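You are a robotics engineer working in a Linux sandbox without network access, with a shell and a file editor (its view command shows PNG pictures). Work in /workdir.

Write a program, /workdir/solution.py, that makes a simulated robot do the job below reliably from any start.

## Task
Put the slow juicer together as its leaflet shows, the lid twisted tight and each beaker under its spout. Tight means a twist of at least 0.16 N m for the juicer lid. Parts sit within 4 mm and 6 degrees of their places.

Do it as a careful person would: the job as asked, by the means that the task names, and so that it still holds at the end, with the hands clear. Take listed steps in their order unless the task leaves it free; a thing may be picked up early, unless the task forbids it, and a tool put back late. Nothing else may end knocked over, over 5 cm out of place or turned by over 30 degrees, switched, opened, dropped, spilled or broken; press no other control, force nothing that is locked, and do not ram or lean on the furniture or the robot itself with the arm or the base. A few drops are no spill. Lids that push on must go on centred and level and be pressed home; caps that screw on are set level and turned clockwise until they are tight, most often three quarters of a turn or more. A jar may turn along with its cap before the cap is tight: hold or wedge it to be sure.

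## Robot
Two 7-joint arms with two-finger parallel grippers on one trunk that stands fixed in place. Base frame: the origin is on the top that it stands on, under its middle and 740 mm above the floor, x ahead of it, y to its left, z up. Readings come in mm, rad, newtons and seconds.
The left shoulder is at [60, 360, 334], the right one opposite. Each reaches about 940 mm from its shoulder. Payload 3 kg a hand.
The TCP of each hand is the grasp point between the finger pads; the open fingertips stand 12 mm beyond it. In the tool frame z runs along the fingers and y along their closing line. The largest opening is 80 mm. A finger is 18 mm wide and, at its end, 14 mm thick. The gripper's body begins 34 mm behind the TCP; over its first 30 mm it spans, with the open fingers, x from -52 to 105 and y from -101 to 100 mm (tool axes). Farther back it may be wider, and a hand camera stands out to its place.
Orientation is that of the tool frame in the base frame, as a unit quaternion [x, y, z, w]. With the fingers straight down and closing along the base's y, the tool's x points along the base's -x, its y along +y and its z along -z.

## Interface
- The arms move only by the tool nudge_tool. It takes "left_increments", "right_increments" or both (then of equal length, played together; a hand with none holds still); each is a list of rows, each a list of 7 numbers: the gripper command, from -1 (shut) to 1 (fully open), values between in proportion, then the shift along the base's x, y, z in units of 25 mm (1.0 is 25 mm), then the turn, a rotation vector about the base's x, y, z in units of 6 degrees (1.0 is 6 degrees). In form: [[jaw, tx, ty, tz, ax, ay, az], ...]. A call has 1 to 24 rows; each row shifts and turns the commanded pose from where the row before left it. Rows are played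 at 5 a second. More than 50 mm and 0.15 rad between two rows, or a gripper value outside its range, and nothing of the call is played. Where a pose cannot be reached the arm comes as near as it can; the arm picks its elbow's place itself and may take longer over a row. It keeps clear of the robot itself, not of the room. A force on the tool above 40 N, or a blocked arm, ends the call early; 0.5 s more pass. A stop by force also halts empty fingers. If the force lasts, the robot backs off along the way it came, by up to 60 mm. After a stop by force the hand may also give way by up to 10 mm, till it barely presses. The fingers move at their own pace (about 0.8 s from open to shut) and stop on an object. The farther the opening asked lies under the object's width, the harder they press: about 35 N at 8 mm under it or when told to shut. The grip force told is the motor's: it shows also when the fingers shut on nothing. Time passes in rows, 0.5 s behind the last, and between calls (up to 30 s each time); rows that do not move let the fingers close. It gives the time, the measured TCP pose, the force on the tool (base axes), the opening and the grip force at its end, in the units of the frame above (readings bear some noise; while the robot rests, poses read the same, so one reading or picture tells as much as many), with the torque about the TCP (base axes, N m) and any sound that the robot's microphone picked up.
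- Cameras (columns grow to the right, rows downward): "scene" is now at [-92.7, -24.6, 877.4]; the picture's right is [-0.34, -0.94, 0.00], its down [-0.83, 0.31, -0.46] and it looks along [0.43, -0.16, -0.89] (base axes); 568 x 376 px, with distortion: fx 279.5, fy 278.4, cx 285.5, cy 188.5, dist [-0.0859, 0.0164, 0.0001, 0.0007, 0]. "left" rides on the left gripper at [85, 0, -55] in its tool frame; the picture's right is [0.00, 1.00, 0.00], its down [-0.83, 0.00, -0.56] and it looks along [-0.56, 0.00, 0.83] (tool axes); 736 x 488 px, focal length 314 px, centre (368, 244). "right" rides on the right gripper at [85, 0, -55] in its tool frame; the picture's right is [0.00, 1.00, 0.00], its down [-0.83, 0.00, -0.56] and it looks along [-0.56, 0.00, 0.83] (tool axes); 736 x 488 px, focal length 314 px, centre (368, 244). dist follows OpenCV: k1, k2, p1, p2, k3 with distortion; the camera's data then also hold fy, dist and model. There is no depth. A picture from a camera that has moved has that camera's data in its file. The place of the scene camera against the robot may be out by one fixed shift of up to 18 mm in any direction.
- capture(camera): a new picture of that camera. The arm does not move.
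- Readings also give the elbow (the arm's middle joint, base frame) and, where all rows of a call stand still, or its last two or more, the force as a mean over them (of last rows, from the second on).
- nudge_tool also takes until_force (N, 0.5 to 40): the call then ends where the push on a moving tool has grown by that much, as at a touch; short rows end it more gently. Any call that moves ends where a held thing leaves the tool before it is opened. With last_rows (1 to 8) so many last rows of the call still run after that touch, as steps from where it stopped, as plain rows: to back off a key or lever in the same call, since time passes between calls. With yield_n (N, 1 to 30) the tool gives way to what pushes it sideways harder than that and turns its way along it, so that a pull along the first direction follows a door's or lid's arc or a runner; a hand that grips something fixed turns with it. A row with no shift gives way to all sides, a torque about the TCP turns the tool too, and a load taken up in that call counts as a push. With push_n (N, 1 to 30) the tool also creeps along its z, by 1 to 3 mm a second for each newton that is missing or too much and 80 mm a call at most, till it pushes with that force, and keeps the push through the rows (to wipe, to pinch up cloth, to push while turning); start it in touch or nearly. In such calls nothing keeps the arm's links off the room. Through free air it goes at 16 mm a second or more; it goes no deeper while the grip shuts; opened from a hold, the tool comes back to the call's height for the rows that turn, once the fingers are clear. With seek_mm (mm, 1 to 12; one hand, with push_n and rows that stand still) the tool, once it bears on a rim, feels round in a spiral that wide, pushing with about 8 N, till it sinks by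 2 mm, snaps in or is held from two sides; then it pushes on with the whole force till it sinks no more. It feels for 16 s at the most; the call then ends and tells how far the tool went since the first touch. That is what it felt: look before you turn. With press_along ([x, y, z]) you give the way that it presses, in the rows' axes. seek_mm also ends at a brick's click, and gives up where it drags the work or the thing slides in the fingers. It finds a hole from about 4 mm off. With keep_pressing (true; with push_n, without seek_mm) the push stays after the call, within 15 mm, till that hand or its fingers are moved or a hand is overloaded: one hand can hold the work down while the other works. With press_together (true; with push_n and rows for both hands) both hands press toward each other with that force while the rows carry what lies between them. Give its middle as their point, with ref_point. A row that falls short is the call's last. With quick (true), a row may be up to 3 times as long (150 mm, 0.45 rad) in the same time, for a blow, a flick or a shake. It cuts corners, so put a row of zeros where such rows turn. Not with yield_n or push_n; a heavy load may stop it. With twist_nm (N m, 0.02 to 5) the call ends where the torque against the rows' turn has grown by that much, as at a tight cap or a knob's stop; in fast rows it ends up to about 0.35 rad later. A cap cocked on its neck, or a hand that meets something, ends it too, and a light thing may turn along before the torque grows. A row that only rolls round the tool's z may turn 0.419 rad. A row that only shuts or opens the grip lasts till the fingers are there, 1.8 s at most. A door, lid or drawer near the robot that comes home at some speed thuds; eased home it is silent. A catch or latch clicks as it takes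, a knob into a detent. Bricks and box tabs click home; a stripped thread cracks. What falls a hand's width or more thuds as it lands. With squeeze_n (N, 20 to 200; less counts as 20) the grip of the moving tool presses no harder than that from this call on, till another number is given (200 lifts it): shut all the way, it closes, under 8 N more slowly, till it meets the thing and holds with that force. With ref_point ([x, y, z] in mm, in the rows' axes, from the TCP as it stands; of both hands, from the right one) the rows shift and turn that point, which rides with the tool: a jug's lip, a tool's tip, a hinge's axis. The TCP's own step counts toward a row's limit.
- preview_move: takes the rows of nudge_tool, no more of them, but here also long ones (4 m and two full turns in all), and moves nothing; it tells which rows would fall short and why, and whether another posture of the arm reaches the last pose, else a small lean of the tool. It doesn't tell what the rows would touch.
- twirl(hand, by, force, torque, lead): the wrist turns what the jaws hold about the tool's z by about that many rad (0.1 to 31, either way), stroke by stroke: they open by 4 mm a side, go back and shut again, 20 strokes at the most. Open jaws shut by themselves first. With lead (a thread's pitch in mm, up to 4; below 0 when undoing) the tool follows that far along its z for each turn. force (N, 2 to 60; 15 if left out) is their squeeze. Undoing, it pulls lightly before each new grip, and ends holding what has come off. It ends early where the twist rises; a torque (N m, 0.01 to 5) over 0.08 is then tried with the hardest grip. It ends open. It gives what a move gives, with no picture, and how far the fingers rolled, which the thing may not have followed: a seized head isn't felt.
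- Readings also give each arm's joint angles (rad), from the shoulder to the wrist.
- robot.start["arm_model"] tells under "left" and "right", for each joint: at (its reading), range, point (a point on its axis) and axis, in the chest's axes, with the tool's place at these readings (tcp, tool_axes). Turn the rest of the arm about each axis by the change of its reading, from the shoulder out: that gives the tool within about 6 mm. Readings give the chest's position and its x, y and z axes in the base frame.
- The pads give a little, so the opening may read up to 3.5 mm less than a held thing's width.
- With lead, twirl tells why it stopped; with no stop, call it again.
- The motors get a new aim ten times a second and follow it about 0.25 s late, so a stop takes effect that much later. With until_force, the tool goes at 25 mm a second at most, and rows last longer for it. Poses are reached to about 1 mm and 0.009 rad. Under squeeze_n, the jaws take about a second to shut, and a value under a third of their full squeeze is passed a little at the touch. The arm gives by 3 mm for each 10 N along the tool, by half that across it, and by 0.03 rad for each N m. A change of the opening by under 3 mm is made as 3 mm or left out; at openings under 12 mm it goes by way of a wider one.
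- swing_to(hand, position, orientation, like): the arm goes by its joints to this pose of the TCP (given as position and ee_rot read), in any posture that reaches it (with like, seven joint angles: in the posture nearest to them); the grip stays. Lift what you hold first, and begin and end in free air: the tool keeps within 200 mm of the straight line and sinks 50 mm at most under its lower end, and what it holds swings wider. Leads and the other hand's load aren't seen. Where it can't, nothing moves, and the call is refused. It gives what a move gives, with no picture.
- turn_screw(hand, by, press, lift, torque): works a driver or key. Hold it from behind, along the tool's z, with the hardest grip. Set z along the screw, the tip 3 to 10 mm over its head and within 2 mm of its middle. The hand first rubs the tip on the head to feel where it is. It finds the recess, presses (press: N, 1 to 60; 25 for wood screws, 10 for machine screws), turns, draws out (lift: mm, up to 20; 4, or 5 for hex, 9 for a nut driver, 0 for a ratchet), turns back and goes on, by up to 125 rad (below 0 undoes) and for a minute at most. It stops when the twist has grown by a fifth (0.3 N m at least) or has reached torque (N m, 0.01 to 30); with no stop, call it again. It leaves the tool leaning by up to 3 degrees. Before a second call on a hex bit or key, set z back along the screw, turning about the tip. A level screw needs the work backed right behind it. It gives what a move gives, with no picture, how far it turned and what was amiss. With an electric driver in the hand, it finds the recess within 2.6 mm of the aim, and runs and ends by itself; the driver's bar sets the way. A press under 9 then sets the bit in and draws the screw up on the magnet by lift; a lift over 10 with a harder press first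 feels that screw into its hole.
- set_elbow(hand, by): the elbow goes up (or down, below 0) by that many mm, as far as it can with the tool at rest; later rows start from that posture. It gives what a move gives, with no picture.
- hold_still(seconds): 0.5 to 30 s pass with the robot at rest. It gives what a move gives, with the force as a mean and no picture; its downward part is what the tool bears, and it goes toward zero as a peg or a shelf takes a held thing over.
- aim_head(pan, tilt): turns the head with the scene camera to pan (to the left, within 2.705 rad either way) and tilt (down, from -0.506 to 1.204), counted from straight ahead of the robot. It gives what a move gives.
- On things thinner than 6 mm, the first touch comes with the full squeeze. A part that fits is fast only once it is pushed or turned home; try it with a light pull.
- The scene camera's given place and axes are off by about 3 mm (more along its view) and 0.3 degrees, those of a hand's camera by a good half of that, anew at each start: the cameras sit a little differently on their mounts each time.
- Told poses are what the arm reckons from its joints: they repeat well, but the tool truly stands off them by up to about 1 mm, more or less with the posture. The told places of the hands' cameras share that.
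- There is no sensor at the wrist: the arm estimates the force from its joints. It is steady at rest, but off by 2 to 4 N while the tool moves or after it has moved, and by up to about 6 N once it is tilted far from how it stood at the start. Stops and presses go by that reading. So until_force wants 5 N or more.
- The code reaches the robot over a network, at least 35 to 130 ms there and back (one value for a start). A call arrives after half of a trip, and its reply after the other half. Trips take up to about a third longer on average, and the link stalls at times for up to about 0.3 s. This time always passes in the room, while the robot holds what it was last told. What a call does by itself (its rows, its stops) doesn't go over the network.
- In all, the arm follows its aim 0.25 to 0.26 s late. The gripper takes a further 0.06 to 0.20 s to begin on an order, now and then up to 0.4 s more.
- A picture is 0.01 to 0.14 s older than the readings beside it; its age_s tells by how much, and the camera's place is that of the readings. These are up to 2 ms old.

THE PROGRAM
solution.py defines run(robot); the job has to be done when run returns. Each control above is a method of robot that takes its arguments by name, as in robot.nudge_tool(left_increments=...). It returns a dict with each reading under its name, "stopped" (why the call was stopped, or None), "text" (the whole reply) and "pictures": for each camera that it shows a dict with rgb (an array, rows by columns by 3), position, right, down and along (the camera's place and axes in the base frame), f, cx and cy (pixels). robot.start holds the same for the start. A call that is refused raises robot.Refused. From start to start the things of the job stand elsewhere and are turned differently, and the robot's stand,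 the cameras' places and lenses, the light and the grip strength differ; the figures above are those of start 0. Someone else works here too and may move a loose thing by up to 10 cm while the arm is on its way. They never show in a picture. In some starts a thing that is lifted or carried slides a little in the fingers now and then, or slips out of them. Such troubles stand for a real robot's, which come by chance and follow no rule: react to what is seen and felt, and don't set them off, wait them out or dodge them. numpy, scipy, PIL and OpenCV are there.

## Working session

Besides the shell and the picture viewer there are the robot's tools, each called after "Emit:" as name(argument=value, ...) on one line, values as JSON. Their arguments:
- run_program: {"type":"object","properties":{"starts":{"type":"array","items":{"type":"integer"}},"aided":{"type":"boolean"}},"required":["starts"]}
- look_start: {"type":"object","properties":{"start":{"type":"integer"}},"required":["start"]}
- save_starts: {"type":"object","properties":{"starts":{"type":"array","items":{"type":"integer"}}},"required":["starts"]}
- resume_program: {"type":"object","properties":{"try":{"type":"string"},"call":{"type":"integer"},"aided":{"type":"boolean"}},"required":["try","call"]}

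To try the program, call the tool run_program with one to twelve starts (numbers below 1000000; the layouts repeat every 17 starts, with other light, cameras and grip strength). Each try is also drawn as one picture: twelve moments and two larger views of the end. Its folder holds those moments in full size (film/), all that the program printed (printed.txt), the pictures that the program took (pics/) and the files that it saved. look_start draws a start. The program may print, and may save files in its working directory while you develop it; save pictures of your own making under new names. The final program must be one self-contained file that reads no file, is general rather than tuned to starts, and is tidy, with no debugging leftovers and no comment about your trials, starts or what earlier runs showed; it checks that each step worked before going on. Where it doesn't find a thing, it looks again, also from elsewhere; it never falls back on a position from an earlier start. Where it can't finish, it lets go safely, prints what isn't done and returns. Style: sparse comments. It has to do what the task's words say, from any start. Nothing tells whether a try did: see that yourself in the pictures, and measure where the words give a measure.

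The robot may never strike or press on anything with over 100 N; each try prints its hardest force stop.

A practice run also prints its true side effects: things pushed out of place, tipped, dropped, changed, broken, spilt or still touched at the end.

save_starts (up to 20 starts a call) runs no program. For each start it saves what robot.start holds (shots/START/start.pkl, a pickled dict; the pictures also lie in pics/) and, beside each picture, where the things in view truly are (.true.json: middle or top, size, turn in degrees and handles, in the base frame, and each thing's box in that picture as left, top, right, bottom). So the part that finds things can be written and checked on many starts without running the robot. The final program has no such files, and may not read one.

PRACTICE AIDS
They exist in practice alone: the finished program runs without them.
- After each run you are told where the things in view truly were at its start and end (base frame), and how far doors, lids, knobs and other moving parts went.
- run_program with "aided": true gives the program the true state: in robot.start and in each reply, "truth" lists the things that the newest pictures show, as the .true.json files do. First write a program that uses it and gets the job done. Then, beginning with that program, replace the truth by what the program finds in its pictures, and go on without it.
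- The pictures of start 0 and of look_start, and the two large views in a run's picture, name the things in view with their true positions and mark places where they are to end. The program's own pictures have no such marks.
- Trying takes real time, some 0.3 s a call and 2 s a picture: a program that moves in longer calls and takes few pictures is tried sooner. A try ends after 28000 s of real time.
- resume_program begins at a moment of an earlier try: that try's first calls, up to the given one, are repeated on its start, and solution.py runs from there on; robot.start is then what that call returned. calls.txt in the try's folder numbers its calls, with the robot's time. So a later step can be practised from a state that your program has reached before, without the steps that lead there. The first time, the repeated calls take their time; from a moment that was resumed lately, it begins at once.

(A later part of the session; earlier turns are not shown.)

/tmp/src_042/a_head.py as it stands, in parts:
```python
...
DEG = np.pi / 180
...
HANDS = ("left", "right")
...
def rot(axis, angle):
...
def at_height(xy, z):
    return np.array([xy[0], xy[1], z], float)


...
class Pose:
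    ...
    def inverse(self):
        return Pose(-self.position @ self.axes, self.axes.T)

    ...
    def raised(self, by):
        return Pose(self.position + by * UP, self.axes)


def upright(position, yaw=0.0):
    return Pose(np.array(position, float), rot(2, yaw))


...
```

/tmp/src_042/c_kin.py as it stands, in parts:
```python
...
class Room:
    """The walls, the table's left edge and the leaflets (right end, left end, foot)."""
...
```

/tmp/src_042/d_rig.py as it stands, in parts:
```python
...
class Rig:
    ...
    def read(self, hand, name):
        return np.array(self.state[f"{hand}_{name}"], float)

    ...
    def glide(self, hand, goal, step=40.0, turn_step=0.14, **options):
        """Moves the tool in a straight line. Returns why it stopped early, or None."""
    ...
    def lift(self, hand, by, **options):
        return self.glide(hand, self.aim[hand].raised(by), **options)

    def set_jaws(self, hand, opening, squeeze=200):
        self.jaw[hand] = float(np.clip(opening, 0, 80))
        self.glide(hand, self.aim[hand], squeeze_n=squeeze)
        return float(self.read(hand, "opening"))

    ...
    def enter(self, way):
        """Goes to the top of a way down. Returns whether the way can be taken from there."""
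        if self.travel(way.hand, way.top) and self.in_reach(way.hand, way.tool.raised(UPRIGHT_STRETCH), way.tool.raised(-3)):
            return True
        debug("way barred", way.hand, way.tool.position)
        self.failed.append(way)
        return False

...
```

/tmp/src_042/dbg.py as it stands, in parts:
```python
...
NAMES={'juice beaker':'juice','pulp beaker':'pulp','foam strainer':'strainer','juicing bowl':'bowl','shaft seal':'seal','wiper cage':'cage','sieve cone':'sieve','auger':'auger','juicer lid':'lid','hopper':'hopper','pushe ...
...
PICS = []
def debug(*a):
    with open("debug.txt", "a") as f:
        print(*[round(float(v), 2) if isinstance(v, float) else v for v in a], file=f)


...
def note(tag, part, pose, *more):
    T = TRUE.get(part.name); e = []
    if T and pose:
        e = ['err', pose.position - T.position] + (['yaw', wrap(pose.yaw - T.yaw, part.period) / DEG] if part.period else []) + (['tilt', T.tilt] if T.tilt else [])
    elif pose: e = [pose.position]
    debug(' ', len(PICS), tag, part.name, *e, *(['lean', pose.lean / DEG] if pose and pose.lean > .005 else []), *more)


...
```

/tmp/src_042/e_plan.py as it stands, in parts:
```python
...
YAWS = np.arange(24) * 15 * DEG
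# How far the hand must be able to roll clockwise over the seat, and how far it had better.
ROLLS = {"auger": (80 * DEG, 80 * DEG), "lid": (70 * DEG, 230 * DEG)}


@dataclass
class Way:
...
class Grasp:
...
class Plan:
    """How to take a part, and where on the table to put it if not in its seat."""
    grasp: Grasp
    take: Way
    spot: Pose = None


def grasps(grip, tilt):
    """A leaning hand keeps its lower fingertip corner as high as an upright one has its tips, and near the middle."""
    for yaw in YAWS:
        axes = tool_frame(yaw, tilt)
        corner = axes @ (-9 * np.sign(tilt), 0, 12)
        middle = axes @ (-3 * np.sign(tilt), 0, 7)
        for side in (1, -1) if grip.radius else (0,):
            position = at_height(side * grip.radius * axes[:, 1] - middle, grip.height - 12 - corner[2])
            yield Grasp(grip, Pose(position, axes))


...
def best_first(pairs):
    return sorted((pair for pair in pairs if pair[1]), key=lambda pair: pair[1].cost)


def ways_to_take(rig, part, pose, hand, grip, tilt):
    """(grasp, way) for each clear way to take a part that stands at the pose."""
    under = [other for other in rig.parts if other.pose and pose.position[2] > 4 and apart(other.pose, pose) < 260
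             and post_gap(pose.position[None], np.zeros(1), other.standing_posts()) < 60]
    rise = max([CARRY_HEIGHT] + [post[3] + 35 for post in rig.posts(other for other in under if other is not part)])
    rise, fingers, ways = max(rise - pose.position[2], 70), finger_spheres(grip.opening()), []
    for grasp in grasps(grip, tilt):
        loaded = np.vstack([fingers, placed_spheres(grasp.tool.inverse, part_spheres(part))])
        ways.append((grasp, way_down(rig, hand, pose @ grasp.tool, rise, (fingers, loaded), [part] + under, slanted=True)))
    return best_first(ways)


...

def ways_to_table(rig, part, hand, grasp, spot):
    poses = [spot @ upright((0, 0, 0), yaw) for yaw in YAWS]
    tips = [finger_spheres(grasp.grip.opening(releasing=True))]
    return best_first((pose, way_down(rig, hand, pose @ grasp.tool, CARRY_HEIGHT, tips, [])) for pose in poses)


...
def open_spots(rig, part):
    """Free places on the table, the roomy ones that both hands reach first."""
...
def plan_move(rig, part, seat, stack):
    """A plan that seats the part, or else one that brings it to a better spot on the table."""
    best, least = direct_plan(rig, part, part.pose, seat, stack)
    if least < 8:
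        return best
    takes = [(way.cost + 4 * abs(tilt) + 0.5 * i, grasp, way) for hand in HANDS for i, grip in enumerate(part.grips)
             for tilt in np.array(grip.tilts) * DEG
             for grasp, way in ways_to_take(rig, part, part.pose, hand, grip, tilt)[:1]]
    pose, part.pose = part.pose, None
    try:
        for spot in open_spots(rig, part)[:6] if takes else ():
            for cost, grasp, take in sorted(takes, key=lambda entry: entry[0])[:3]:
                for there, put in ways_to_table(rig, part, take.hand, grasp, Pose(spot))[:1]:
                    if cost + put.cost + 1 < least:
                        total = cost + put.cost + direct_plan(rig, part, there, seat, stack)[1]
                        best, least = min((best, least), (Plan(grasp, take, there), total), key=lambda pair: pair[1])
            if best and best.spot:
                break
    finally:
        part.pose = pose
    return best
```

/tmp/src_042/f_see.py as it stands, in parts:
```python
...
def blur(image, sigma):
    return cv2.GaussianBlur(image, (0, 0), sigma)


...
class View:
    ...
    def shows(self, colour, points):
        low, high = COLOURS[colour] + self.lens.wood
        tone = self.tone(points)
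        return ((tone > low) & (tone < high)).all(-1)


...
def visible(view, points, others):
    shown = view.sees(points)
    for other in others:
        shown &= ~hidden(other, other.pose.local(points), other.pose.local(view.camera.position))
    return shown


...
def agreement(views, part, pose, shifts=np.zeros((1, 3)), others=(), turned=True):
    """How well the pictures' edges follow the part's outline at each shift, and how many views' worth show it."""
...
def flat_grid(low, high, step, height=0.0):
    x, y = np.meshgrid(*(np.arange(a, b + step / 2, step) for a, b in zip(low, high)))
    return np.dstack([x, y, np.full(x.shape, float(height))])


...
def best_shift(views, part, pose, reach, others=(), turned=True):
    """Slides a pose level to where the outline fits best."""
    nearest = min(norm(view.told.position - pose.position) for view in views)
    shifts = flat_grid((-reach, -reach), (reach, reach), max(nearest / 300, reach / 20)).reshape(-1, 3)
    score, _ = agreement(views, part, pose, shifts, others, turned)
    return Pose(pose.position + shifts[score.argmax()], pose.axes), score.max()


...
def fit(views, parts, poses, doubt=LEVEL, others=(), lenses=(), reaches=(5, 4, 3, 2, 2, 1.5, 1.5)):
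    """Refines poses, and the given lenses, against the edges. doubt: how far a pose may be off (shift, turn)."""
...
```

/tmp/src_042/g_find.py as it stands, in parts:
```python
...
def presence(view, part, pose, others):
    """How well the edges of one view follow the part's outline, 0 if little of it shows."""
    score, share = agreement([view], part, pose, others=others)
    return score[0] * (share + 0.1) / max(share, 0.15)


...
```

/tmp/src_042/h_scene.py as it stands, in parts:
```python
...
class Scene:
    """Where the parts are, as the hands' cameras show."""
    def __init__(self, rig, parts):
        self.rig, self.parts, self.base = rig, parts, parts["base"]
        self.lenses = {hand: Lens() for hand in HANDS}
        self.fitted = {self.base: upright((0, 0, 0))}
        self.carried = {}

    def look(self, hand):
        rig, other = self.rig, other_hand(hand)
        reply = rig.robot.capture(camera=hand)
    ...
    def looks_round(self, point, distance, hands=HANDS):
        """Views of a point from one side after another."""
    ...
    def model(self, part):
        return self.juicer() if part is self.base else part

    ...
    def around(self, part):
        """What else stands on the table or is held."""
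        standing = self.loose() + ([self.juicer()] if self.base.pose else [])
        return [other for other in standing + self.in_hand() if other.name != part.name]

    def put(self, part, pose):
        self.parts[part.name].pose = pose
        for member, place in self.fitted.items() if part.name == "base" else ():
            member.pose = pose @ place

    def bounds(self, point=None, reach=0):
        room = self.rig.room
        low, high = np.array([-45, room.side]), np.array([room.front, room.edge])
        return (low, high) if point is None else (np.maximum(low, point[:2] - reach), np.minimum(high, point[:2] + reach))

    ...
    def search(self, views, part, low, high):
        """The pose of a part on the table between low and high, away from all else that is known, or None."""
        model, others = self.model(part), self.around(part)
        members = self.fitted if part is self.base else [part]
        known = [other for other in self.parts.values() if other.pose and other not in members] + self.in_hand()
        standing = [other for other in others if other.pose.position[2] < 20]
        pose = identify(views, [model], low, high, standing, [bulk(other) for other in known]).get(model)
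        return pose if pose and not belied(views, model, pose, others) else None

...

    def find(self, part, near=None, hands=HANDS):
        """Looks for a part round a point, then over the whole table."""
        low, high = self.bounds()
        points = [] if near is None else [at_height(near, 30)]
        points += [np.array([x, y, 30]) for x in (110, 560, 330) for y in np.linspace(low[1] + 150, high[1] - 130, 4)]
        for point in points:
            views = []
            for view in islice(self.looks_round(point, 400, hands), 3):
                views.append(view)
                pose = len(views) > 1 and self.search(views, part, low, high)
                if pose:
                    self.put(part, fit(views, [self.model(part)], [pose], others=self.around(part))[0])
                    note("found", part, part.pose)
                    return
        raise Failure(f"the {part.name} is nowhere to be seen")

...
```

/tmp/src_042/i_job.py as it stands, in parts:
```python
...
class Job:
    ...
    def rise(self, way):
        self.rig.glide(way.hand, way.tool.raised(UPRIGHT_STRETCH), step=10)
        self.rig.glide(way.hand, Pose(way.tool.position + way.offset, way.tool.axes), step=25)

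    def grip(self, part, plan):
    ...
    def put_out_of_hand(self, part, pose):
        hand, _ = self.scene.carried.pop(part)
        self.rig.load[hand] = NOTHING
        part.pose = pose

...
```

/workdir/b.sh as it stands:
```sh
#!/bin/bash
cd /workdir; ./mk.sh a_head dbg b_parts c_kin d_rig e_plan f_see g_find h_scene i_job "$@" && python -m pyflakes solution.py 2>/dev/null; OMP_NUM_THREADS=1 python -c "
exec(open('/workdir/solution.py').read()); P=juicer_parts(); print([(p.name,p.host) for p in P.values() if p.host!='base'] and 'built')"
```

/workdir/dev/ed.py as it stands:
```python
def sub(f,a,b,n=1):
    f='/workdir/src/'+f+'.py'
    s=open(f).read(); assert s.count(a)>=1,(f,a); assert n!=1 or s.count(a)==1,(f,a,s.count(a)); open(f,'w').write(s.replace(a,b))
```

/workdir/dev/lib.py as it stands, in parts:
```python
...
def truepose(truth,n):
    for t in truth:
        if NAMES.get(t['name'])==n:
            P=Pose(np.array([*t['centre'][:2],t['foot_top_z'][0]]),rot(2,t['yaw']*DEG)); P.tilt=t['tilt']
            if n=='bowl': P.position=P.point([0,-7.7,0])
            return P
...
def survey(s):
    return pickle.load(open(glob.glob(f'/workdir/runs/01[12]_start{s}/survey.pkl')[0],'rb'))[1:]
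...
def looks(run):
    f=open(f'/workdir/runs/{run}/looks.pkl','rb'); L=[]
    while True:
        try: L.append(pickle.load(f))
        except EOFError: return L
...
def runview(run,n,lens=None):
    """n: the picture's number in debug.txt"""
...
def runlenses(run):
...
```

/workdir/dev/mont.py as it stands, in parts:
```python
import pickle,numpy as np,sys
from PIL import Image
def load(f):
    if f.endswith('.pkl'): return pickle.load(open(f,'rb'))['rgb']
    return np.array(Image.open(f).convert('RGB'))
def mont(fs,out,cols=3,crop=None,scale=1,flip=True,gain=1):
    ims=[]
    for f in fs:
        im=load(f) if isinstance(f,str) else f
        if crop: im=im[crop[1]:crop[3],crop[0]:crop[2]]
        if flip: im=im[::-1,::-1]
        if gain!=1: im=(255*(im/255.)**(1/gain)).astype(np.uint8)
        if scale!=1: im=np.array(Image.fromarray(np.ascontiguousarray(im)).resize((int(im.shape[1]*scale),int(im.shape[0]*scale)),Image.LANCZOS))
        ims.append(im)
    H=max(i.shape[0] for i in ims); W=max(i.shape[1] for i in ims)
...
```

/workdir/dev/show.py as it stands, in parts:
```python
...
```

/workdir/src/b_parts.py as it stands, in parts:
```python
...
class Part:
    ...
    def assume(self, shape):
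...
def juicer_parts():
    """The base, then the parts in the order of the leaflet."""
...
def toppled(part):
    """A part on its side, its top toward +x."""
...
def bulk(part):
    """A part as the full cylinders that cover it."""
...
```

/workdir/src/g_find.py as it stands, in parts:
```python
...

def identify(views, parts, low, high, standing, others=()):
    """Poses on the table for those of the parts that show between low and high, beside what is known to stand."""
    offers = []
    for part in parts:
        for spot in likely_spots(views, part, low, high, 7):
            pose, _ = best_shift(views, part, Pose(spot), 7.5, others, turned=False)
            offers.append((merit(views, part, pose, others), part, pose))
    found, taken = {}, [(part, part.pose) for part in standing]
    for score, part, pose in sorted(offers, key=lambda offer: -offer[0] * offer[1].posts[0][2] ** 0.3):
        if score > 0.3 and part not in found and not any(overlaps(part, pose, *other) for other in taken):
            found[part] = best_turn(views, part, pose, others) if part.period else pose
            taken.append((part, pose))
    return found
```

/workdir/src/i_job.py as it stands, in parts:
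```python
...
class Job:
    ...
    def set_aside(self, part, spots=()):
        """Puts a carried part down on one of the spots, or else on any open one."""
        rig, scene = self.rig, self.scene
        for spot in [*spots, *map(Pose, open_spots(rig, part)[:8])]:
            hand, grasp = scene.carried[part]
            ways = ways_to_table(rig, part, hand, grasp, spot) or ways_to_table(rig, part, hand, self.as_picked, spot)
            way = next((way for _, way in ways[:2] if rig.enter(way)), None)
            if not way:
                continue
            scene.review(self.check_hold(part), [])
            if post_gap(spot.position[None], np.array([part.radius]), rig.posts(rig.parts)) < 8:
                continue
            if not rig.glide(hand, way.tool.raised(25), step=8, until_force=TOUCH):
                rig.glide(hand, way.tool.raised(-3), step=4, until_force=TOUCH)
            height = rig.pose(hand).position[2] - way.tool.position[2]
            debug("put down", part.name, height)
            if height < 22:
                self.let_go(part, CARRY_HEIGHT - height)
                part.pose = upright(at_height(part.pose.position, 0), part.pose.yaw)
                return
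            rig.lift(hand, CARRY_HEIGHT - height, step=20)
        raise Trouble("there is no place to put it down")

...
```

View /tmp/show.png

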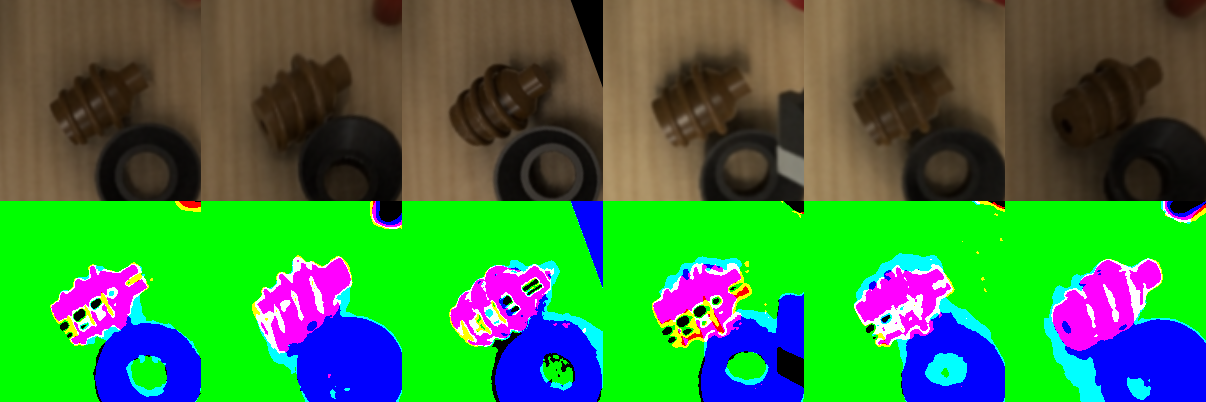

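```bash
cd /workdir && python - <<'E'
exec(open('/workdir/dev/ed.py').read())
# planning
sub('e_plan','''ROLLS = {"auger": (80 * DEG, 80 * DEG), "lid": (70 * DEG, 230 * DEG)}
''','''ROLLS = {"auger": (80 * DEG, 80 * DEG), "lid": (70 * DEG, 230 * DEG)}
# Leans of the hand against a lying part's axis; with the last three it can only be moved, not stood up.
LYING_TILTS = np.array([-45, -52, -38, 62, -70, -88, 88]) * DEG
''')
sub('e_plan','''    spot: Pose = None


def grasps(grip, tilt):
    """A leaning hand keeps its lower fingertip corner as high as an upright one has its tips, and near the middle."""
    for yaw in YAWS:
''','''    spot: Pose = None
    stands_it_up: bool = False


def grasps(part, grip, tilt):
    """A leaning hand keeps its lower fingertip corner as high as an upright one has its tips, and near the middle."""
    for yaw in [np.pi * (tilt > 0)] if part.lying else YAWS:
''')
sub('e_plan','''            position = at_height(side * grip.radius * axes[:, 1] - middle, grip.height - 12 - corner[2])
            yield Grasp(grip, Pose(position, axes))
''','''            tool = Pose(at_height(side * grip.radius * axes[:, 1] - middle, grip.height - 12 - corner[2]), axes)
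            yield Grasp(grip, part.lying @ tool if part.lying else tool)
''')
sub('e_plan','for grasp in grasps(grip, tilt):','for grasp in grasps(part, grip, tilt):')
sub('e_plan','def ways_to_table(rig, part, hand, grasp, spot):','def ways_to_table(rig, hand, grasp, spot):')
sub('e_plan','ways_to_table(rig, part, take.hand, grasp, Pose(spot))','ways_to_table(rig, take.hand, grasp, Pose(spot))')
sub('i_job','ways_to_table(rig, part, hand, grasp, spot) or ways_to_table(rig, part, hand, self.as_picked, spot)','ways_to_table(rig, hand, grasp, spot) or ways_to_table(rig, hand, self.as_picked, spot)')
open('/workdir/src/e_plan.py','a').write('''

def plan_raising(rig, part):
    """A plan that stands a lying part up on an open spot, or else one that lays it there."""
    takes = best_first(pair for hand in HANDS for tilt in LYING_TILTS
                       for pair in ways_to_take(rig, part, part.pose, hand, part.grips[0], tilt))
    spots = open_spots(rig, part)[:6]
    for stands in (True, False):
        for grasp, take in takes:
            held = Grasp(grasp.grip, part.lying.inverse @ grasp.tool) if stands else grasp
            if held.tool.axes[2, 2] < -0.4:
                for spot in spots:
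                    if any(put.cost < 6 for _, put in ways_to_table(rig, take.hand, held, Pose(spot))):
                        return Plan(grasp, take, Pose(spot), stands)
    return None
''')
# finding
sub('g_find','''def identify(views, parts, low, high, standing, others=()):''','''def on_its_side(views, part, low, high, others):
    """The best fitting pose of a lying part among the places where its colour shows, or None."""
    grid = flat_grid(low, high, 5, part.height / 2)
    points = grid.reshape(-1, 3)
    seen = [visible(view, points, others) for view in views]
    tint = sum(view.shows(part.patch[0], points) & mask for view, mask in zip(views, seen)) / (sum(seen) + 0.3)
    tint = blur(tint.reshape(grid.shape[:2]), 3)
    peaks = (tint == ndimage.maximum_filter(tint, 9)) & (tint > 0.1)
    offers = [best_shift(views, part, upright(spot, yaw * DEG), 22, others)
              for spot in grid[peaks][np.argsort(-tint[peaks])[:5]] * (1, 1, 0) for yaw in range(0, 360, 8)]
    poses = [fit(views, [part], [pose], others=others)[0] for pose, _ in sorted(offers, key=lambda offer: -offer[1])[:4]]
    return max(poses, key=lambda pose: agreement(views, part, pose, others=others)[0][0], default=None)


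def identify(views, parts, low, high, standing, others=()):''')
E
cat > src/x_t.py <<'E'


def topple(job, part, sign):
    rig, scene = job.rig, job.scene
    takes = best_first(p for hand in HANDS for p in ways_to_take(rig, part, part.pose, hand, part.grips[0], -15 * DEG)[:1])
    grasp, take = takes[0]
    job.grip(part, Plan(grasp, take)); job.rise(take)
    hand = take.hand
    spot = open_spots(rig, part)[sign % 3]
    there, way = ways_to_table(rig, hand, grasp, Pose(spot))[0]
    rig.enter(way)
    rig.glide(hand, way.tool.raised(30), step=20)
    tool = rig.aim[hand]
    rig.glide(hand, Pose(tool.position, tool.axes @ rot(1, 60 * DEG)))
    rig.glide(hand, rig.aim[hand].raised(-22), step=8, until_force=6)
    rig.set_jaws(hand, 80)
    job.put_out_of_hand(part, upright(spot))
    rig.lift(hand, 150)
    for view in islice(scene.looks_round(at_height(spot, 30), 400), 3):
        debug('LYING', part.name, len(PICS))


def run(robot):
    job = Job(robot)
    job.scene.survey()
    for i, name in enumerate(('auger', 'pusher', 'pulp', 'juice')):
        try:
            topple(job, job.parts[name], i)
        except Exception as e:
            debug('harness', name, repr(e))
E
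./b.sh x_t
```

```text
built
```

Emit:
run_program(starts=[0,5], aided=true)

```text
start 0: the program ran to its end; ended at 277 s after 177 calls; force stops 0; side effects: none; picture: runs/043_start0/film.png
truly, at the start (base frame, mm): juicer base middle [359.0, -185.0, 67.0], turned -90.0 degrees; juice beaker middle [476.0, 270.0, 38.0], turned -67.0 degrees; foam strainer middle [169.0, 264.0, 12.0], turned -3.0 degrees; pulp beaker middle [323.0, 280.0, 40.0], turned 107.0 degrees; shaft seal middle [107.0, -72.0, 5.0], turned 42.0 degrees; wiper cage middle [210.0, 137.0, 29.0], turned -166.0 degrees; sieve cone middle [165.0, -249.0, 35.0], turned -173.0 degrees; juicing bowl middle [383.0, 113.0, 25.0], turned -85.0 degrees; hopper middle [607.0, -465.0, 18.0], turned 50.0 degrees; juicer lid middle [437.0, -428.0, 46.0], turned 122.0 degrees; juicer leaflet middle [636.0, 85.0, 133.0], turned -90.0 degrees
truly, at the end (base frame, mm): juicer base middle [359.0, -185.0, 67.0], turned -90.0 degrees; juice beaker middle [256.0, -10.0, 29.0], turned 80.0 degrees; foam strainer middle [169.0, 264.0, 12.0], turned -3.0 degrees; pulp beaker middle [272.0, 281.0, 29.0], turned 67.0 degrees; shaft seal middle [107.0, -72.0, 5.0], turned 42.0 degrees; wiper cage middle [210.0, 137.0, 29.0], turned -166.0 degrees; pusher middle [214.0, -100.0, 23.0], turned 104.0 degrees; sieve cone middle [165.0, -249.0, 35.0], turned -173.0 degrees; auger middle [106.0, -511.0, 37.0], turned 147.0 degrees; juicing bowl middle [383.0, 113.0, 25.0], turned -85.0 degrees; hopper middle [607.0, -465.0, 18.0], turned 50.0 degrees; juicer lid middle [437.0, -428.0, 46.0], turned 122.0 degrees

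start 5: the program ran to its end; ended at 274 s after 167 calls; force stops 0; side effects: none; picture: runs/043_start5/film.png
truly, at the start (base frame, mm): juicer base middle [209.0, 66.0, 67.0], turned 92.0 degrees; juice beaker middle [445.0, 549.0, 38.0], turned 173.0 degrees; foam strainer middle [443.0, 188.0, 12.0], turned 83.0 degrees; pulp beaker middle [256.0, 574.0, 40.0], turned 10.0 degrees; shaft seal middle [527.0, -16.0, 5.0], turned 169.0 degrees; wiper cage middle [220.0, 322.0, 29.0], turned -96.0 degrees; pusher middle [518.0, -246.0, 41.0], turned -9.0 degrees; sieve cone middle [334.0, -194.0, 35.0], turned -108.0 degrees; auger middle [625.0, 29.0, 37.0], turned 108.0 degrees; juicing bowl middle [432.0, 367.0, 25.0], turned -86.0 degrees; hopper middle [356.0, -384.0, 18.0], turned -98.0 degrees; juicer lid middle [402.0, 54.0, 46.0], turned -170.0 degrees; juicer leaflet middle [624.0, 312.0, 133.0], turned -90.0 degrees
truly, at the end (base frame, mm): juicer base middle [209.0, 66.0, 67.0], turned 92.0 degrees; juice beaker middle [408.0, -77.0, 29.0], turned -56.0 degrees; foam strainer middle [443.0, 188.0, 12.0], turned 83.0 degrees; pulp beaker middle [484.0, -221.0, 40.0], turned 40.0 degrees; shaft seal middle [527.0, -16.0, 5.0], turned 169.0 degrees; wiper cage middle [220.0, 322.0, 29.0], turned -96.0 degrees; pusher middle [546.0, -150.0, 23.0], turned -71.0 degrees; sieve cone middle [334.0, -194.0, 35.0], turned -108.0 degrees; auger middle [683.0, 47.0, 37.0], turned 108.0 degrees; juicing bowl middle [432.0, 367.0, 25.0], turned -86.0 degrees; hopper middle [356.0, -384.0, 18.0], turned -98.0 degrees; juicer lid middle [402.0, 54.0, 46.0], turned -170.0 degrees
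```

```bash
cd /workdir && grep -h "LYING\|harness\|STOP\|MOVED" runs/043_start0/debug.txt runs/043_start5/debug.txt; python dev/show.py 043_start0 24,25,26,30,31,32,36,37,38 0,0,736,488 3
```

```text
harness auger IndexError('list index out of range')
LYING pusher 22
LYING pusher 23
LYING pusher 24
LYING pulp 28
LYING pulp 29
LYING pulp 30
LYING juice 34
LYING juice 35
LYING juice 36
MOVED auger [624.8  28.2  -0. ] [682.5  47.3   0. ] 0.62
harness auger Trouble('it has been moved')
LYING pusher 24
LYING pusher 25
LYING pusher 26
LYING pulp 30
LYING pulp 31
LYING pulp 32
LYING juice 36
LYING juice 37
LYING juice 38Traceback (most recent call last):
  File "/workdir/dev/show.py", line 8, in <module>
    im=np.array(Image.open(F[n-1]).convert('RGB').crop(box).resize((W,H),Image.BICUBIC)); cv2.putText(im,str(n),(5,22),0,.7,(255,255,0),2); ims.append(im)
                           ~^^^^^
IndexError: list index out of range
```

View /tmp/show.png

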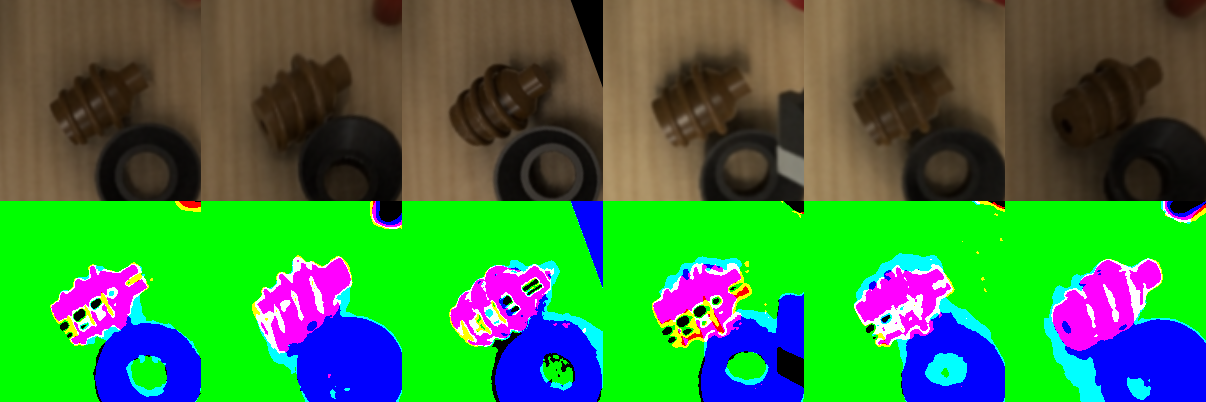

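```bash
cd /workdir && python dev/show.py 043_start0 22,23,24,28,29,30,34,35,36 120,20,620,350 3; python - <<'E'
exec(open('/workdir/dev/lib.py').read())
for run in ('043_start0','043_start5'):
  L=looks(run)
  for n in range(22,len(L)+1):
    print(run,n,[(NAMES[t['name']],t['centre'],t['tilt']) for t in L[n-1]['truth'] if t['tilt']>20 and 'leaf' not in t['name']])
E
```

```text
043_start0 22 [('pusher', [214.0, -100.0, 23.0], 83)]
043_start0 23 [('pusher', [214.0, -100.0, 23.0], 83)]
043_start0 24 [('pusher', [214.0, -100.0, 23.0], 83)]
043_start0 25 [('pusher', [214.0, -100.0, 23.0], 83)]
043_start0 26 [('pusher', [214.0, -100.0, 23.0], 83)]
043_start0 27 [('pusher', [214.0, -100.0, 23.0], 83)]
043_start0 28 [('pulp', [272.0, 281.0, 29.0], 88), ('pusher', [214.0, -100.0, 23.0], 83)]
043_start0 29 [('pulp', [272.0, 281.0, 29.0], 88), ('pusher', [214.0, -100.0, 23.0], 83)]
043_start0 30 [('pulp', [272.0, 281.0, 29.0], 88), ('pusher', [214.0, -100.0, 23.0], 83)]
043_start0 31 [('pulp', [272.0, 281.0, 29.0], 88)]
043_start0 32 [('pulp', [272.0, 281.0, 29.0], 88)]
043_start0 33 [('pulp', [272.0, 281.0, 29.0], 88)]
043_start0 34 [('juice', [256.0, -10.0, 29.0], 88), ('pulp', [272.0, 281.0, 29.0], 88), ('pusher', [214.0, -100.0, 23.0], 83)]
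043_start0 35 [('juice', [256.0, -10.0, 29.0], 88), ('pulp', [272.0, 281.0, 29.0], 88), ('pusher', [214.0, -100.0, 23.0], 83)]
043_start0 36 [('juice', [256.0, -10.0, 29.0], 88), ('pulp', [272.0, 281.0, 29.0], 88), ('pusher', [214.0, -100.0, 23.0], 83)]
043_start5 22 []
043_start5 23 []
043_start5 24 [('pusher', [546.0, -150.0, 23.0], 83)]
043_start5 25 [('pusher', [546.0, -150.0, 23.0], 83)]
043_start5 26 [('pusher', [546.0, -150.0, 23.0], 83)]
043_start5 27 [('pusher', [546.0, -150.0, 23.0], 83)]
043_start5 28 [('pusher', [546.0, -150.0, 23.0], 83)]
043_start5 29 [('pusher', [546.0, -150.0, 23.0], 83)]
043_start5 30 [('pusher', [546.0, -150.0, 23.0], 83)]
043_start5 31 [('pusher', [546.0, -150.0, 23.0], 83)]
043_start5 32 [('pusher', [546.0, -150.0, 23.0], 83)]
043_start5 33 [('pusher', [546.0, -150.0, 23.0], 83)]
043_start5 34 [('pusher', [546.0, -150.0, 23.0], 83)]
043_start5 35 [('pusher', [546.0, -150.0, 23.0], 83)]
043_start5 36 [('juice', [408.0, -77.0, 29.0], 88), ('pusher', [546.0, -150.0, 23.0], 83)]
043_start5 37 [('juice', [408.0, -77.0, 29.0], 88), ('pusher', [546.0, -150.0, 23.0], 83)]
043_start5 38 [('juice', [408.0, -77.0, 29.0], 88), ('pusher', [546.0, -150.0, 23.0], 83)]
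```

View /tmp/show.png

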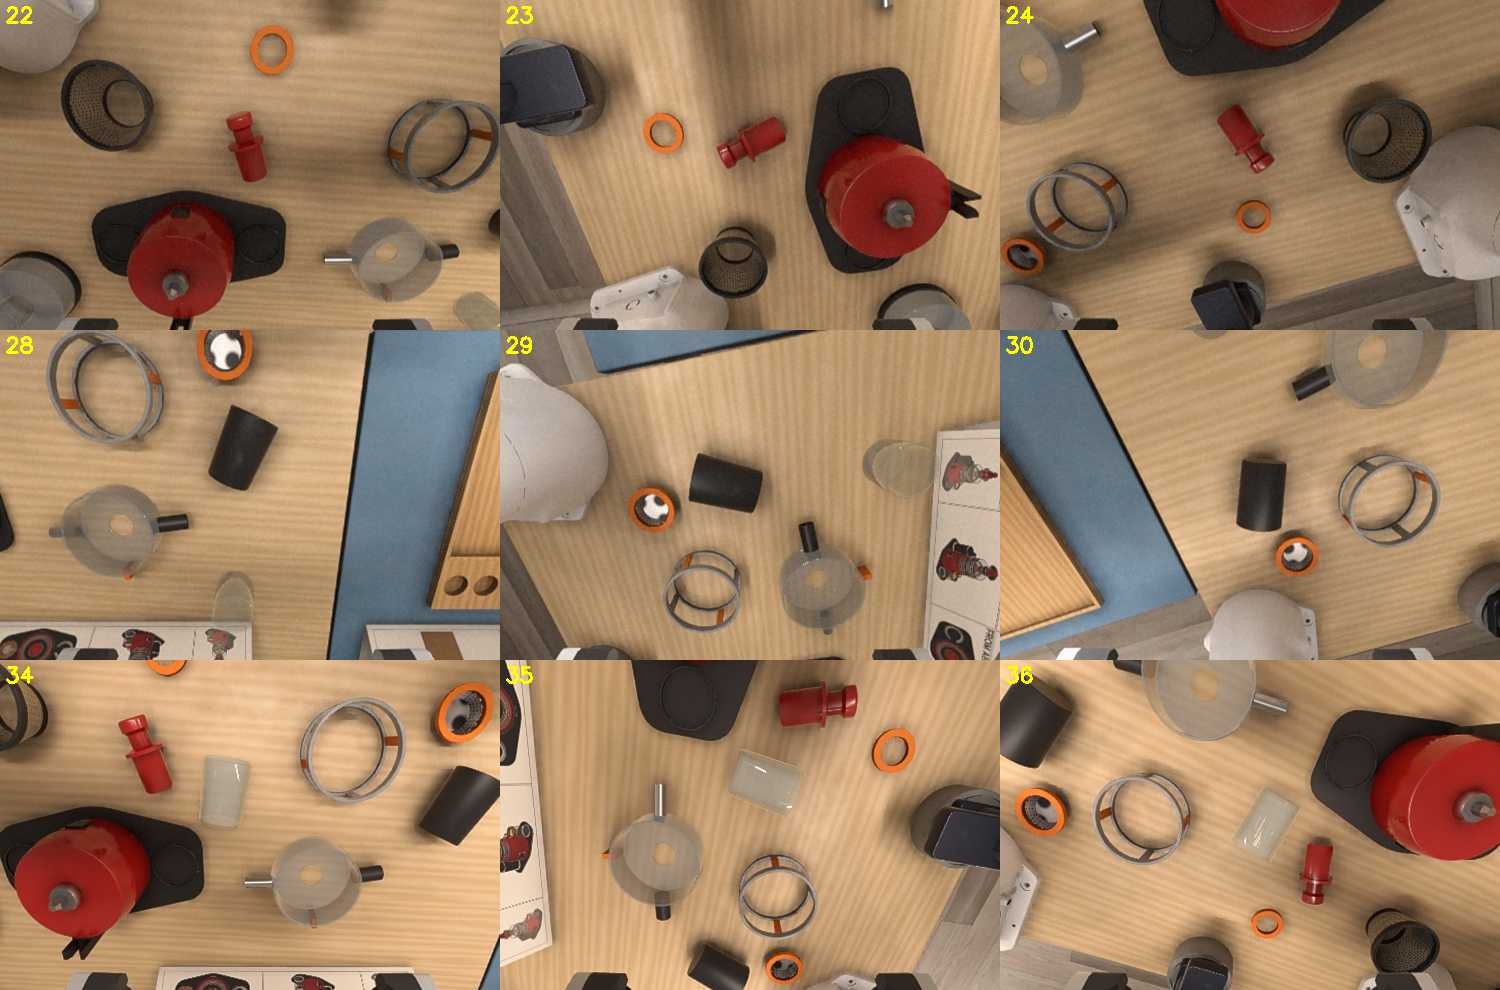

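```bash
cd /workdir && python - <<'E'
exec(open('/workdir/dev/ed.py').read())
sub('g_find','''    poses = [fit(views, [part], [pose], others=others)[0] for pose, _ in sorted(offers, key=lambda offer: -offer[1])[:4]]
''','''    poses = [fit(views, [part], [pose @ upright((0, 0, 0), yaw)], others=others)[0]
             for pose, _ in sorted(offers, key=lambda offer: -offer[1])[:4] for yaw in (0, np.pi)]
''')
sub('h_scene','''        self.carried = {}

''','''        self.carried = {}
        self.shapes = {part: [replace(part), toppled(part)] if part.resting else [part] for part in parts.values()}

''')
sub('h_scene','''        pose = identify(views, [model], low, high, standing, [bulk(other) for other in known]).get(model)
''','''        hiding = [bulk(other) for other in known]
        if part.lying:
            pose = on_its_side(views, part, low, high, hiding)
        else:
            pose = identify(views, [model], low, high, standing, hiding).get(model)
''')
sub('h_scene','''        """Looks for a part round a point, then over the whole table."""''','''        """Looks for a part, standing or lying, round a point and then over the whole table."""''')
sub('h_scene','''                pose = len(views) > 1 and self.search(views, part, low, high)
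                if pose:
                    self.put(part, fit(views, [self.model(part)], [pose], others=self.around(part))[0])
                    note("found", part, part.pose)
                    return
''','''                if len(views) > 1 and self.pick_out(views, part):
                    note("found", part, part.pose, bool(part.lying))
                    return
''')
sub('h_scene','''    def find(self, part, near=None, hands=HANDS):''','''    def pick_out(self, views, part):
        """Gives a part the shape and pose on the table that fit the views best. Returns whether any does."""
        offers, others = [], self.around(part)
        for shape in reversed(self.shapes[part]):
            part.assume(shape)
            pose = self.search(views, part, *self.bounds())
            if pose:
                pose, = fit(views, [self.model(part)], [pose], others=others)
                offers.append((agreement(views, self.model(part), pose, others=others)[0][0], shape, pose))
                debug("offer", part.name, bool(shape.lying), pose.position, pose.yaw / DEG, offers[-1][0])
        score, shape, pose = max(offers, key=lambda offer: offer[0], default=(0, None, None))
        if score > 0.25:
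            part.assume(shape)
            self.put(part, pose)
        return score > 0.25

    def find(self, part, near=None, hands=HANDS):''')
E
cat > dev/t_lie.py <<'E'
exec(open('/workdir/dev/lib.py').read()); exec(open('/workdir/src/h_scene.py').read())
def debug(*a): print('    ',*[round(float(v), 2) if isinstance(v, float) else v for v in a])
class R: pass
def trial(run,name,ns,known=None):
    LS=runlenses(run); L=looks(run); P=juicer_parts(); rig=R(); rig.room=Room(); rig.room.side=-600; rig.room.edge=620
    sc=Scene(rig,P)
    for l in L[:ns[-1]]:
        for n in P:
            T=truepose(l['truth'],n)
            if T is not None: P[n].pose=T
    truth=[t for l in L[:ns[-1]] for t in l['truth'] if NAMES.get(t['name'])==name][-1]
    for n,p in P.items():
        if p.pose is not None and p.pose.tilt>20: p.pose=None
        elif n!='base' and p.pose.position[2]>3: sc.fitted[p]=P['base'].pose.inverse@p.pose
    vs=[runview(run,n,LS[n]) for n in ns]; t=time.time()
    print(run,name,ns,truth['centre'],truth['yaw'],truth['tilt'])
    ok=sc.pick_out(vs,P[name]); p=P[name]
    if ok: print('  =>',bool(p.lying),p.pose.position,round(p.pose.yaw/DEG),[round(float(presence(v,p,p.pose,sc.around(p))),2) for v in vs],round(time.time()-t,1))
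    else: print('  => none')
if __name__=='__main__':
  for a in [('041_start26','auger',(72,73)),('041_start26','auger',(73,74)),('041_start26','auger',(75,77)),('043_start0','pusher',(22,23)),('043_start0','pulp',(28,29)),('043_start0','pulp',(29,30)),('043_start0','juice',(34,35)),('043_start0','juice',(35,36)),
          ('043_start5','pusher',(24,25)),('043_start5','pulp',(30,31)),('043_start5','juice',(36,37)),('043_start0','juice',(28,29)),('043_start5','auger',(24,25)),('043_start0','auger',(28,29)),('043_start5','pulp',(24,25))]: trial(*a)
E
python dev/t_lie.py
```

```text
041_start26 auger (72, 73) [257.0, -319.0, 26.0] 52.0 83
     offer auger True [ 258.2 -318.8   -0. ] -33.28 0.37
  => True [ 258.2 -318.8   -0. ] -33 [0.37, 0.4] 1.4
041_start26 auger (73, 74) [257.0, -319.0, 26.0] 52.0 83
     offer auger True [ 258.7 -318.6   -0. ] -32.7 0.4
  => True [ 258.7 -318.6   -0. ] -33 [0.4, 0.44] 1.9
041_start26 auger (75, 77) [257.0, -319.0, 26.0] 52.0 83
     offer auger True [ 257.2 -318.2    0. ] -31.17 0.36
  => True [ 257.2 -318.2    0. ] -31 [0.29, 0.46] 1.4
043_start0 pusher (22, 23) [214.0, -100.0, 23.0] 104.0 83
     offer pusher True [ 214.6 -100.    -0. ] -164.21 0.49
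  => True [ 214.6 -100.    -0. ] -164 [0.57, 0.45] 2.9
043_start0 pulp (28, 29) [272.0, 281.0, 29.0] 67.0 88
     offer pulp True [272.2 281.7  -0. ] 155.63 0.78
     offer pulp False [ 39.1 -26.3   0. ] -0.0 0.29
  => True [272.2 281.7  -0. ] 156 [0.76, 0.88] 2.3
043_start0 pulp (29, 30) [272.0, 281.0, 29.0] 67.0 88
     offer pulp True [273.  281.1  -0. ] 155.61 0.77
     offer pulp False [ 649.7 -157.5    0. ] -0.0 0.27
  => True [273.  281.1  -0. ] 156 [0.89, 0.73] 2.2
043_start0 juice (34, 35) [256.0, -10.0, 29.0] 80.0 88
  => none
043_start0 juice (35, 36) [256.0, -10.0, 29.0] 80.0 88
     offer juice True [256.9 -10.5   0. ] 170.68 0.31
     offer juice False [687.5 -56.6   0. ] -0.0 0.31
  => True [256.9 -10.5   0. ] 171 [0.32, 0.34] 4.2
043_start5 pusher (24, 25) [546.0, -150.0, 23.0] -71.0 83
     offer pusher True [ 546.1 -151.1    0. ] 45.98 0.3
  => True [ 546.1 -151.1    0. ] 46 [0.26, 0.36] 2.0
043_start5 pulp (30, 31) [484.0, -221.0, 40.0] 40.0 0
     offer pulp True [263.    0.4   0. ] 80.46 0.33
     offer pulp False [ 484.4 -222.    -0. ] 0.0 0.61
  => False [ 484.4 -222.    -0. ] 0 [0.66, 0.62] 2.6
043_start5 juice (36, 37) [408.0, -77.0, 29.0] -56.0 88
     offer juice True [408.8 -78.3   0. ] -138.36 0.35
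     offer juice False [  55.3 -293.6   -0. ] -0.0 0.28
  => True [408.8 -78.3   0. ] -138 [0.34, 0.4] 3.5
043_start0 juice (28, 29) [476.0, 270.0, 38.0] -67.0 0
     offer juice False [475.4 270.5   0. ] -0.0 0.3
  => False [475.4 270.5   0. ] 0 [0.27, 0.37] 4.3
043_start5 auger (24, 25) [683.0, 47.0, 37.0] 108.0 0
     offer auger True [443.4 171.6  -0. ] 92.09 0.43
     offer auger False [682.2  46.6  -0. ] -0.0 0.54
  => False [682.2  46.6  -0. ] 0 [0.53, 0.61] 2.5
043_start0 auger (28, 29) [106.0, -511.0, 37.0] 147.0 0
     offer auger True [ 211.1 -220.5    0. ] -85.95 0.23
     offer auger False [549.4 581.9  -0. ] -0.0 0.23
  => none
043_start5 pulp (24, 25) [256.0, 574.0, 40.0] 10.0 0
     offer pulp True [241.4 -53.9  -0. ] -178.52 0.36
  => True [241.4 -53.9  -0. ] -179 [0.0, 0.39] 2.7
```

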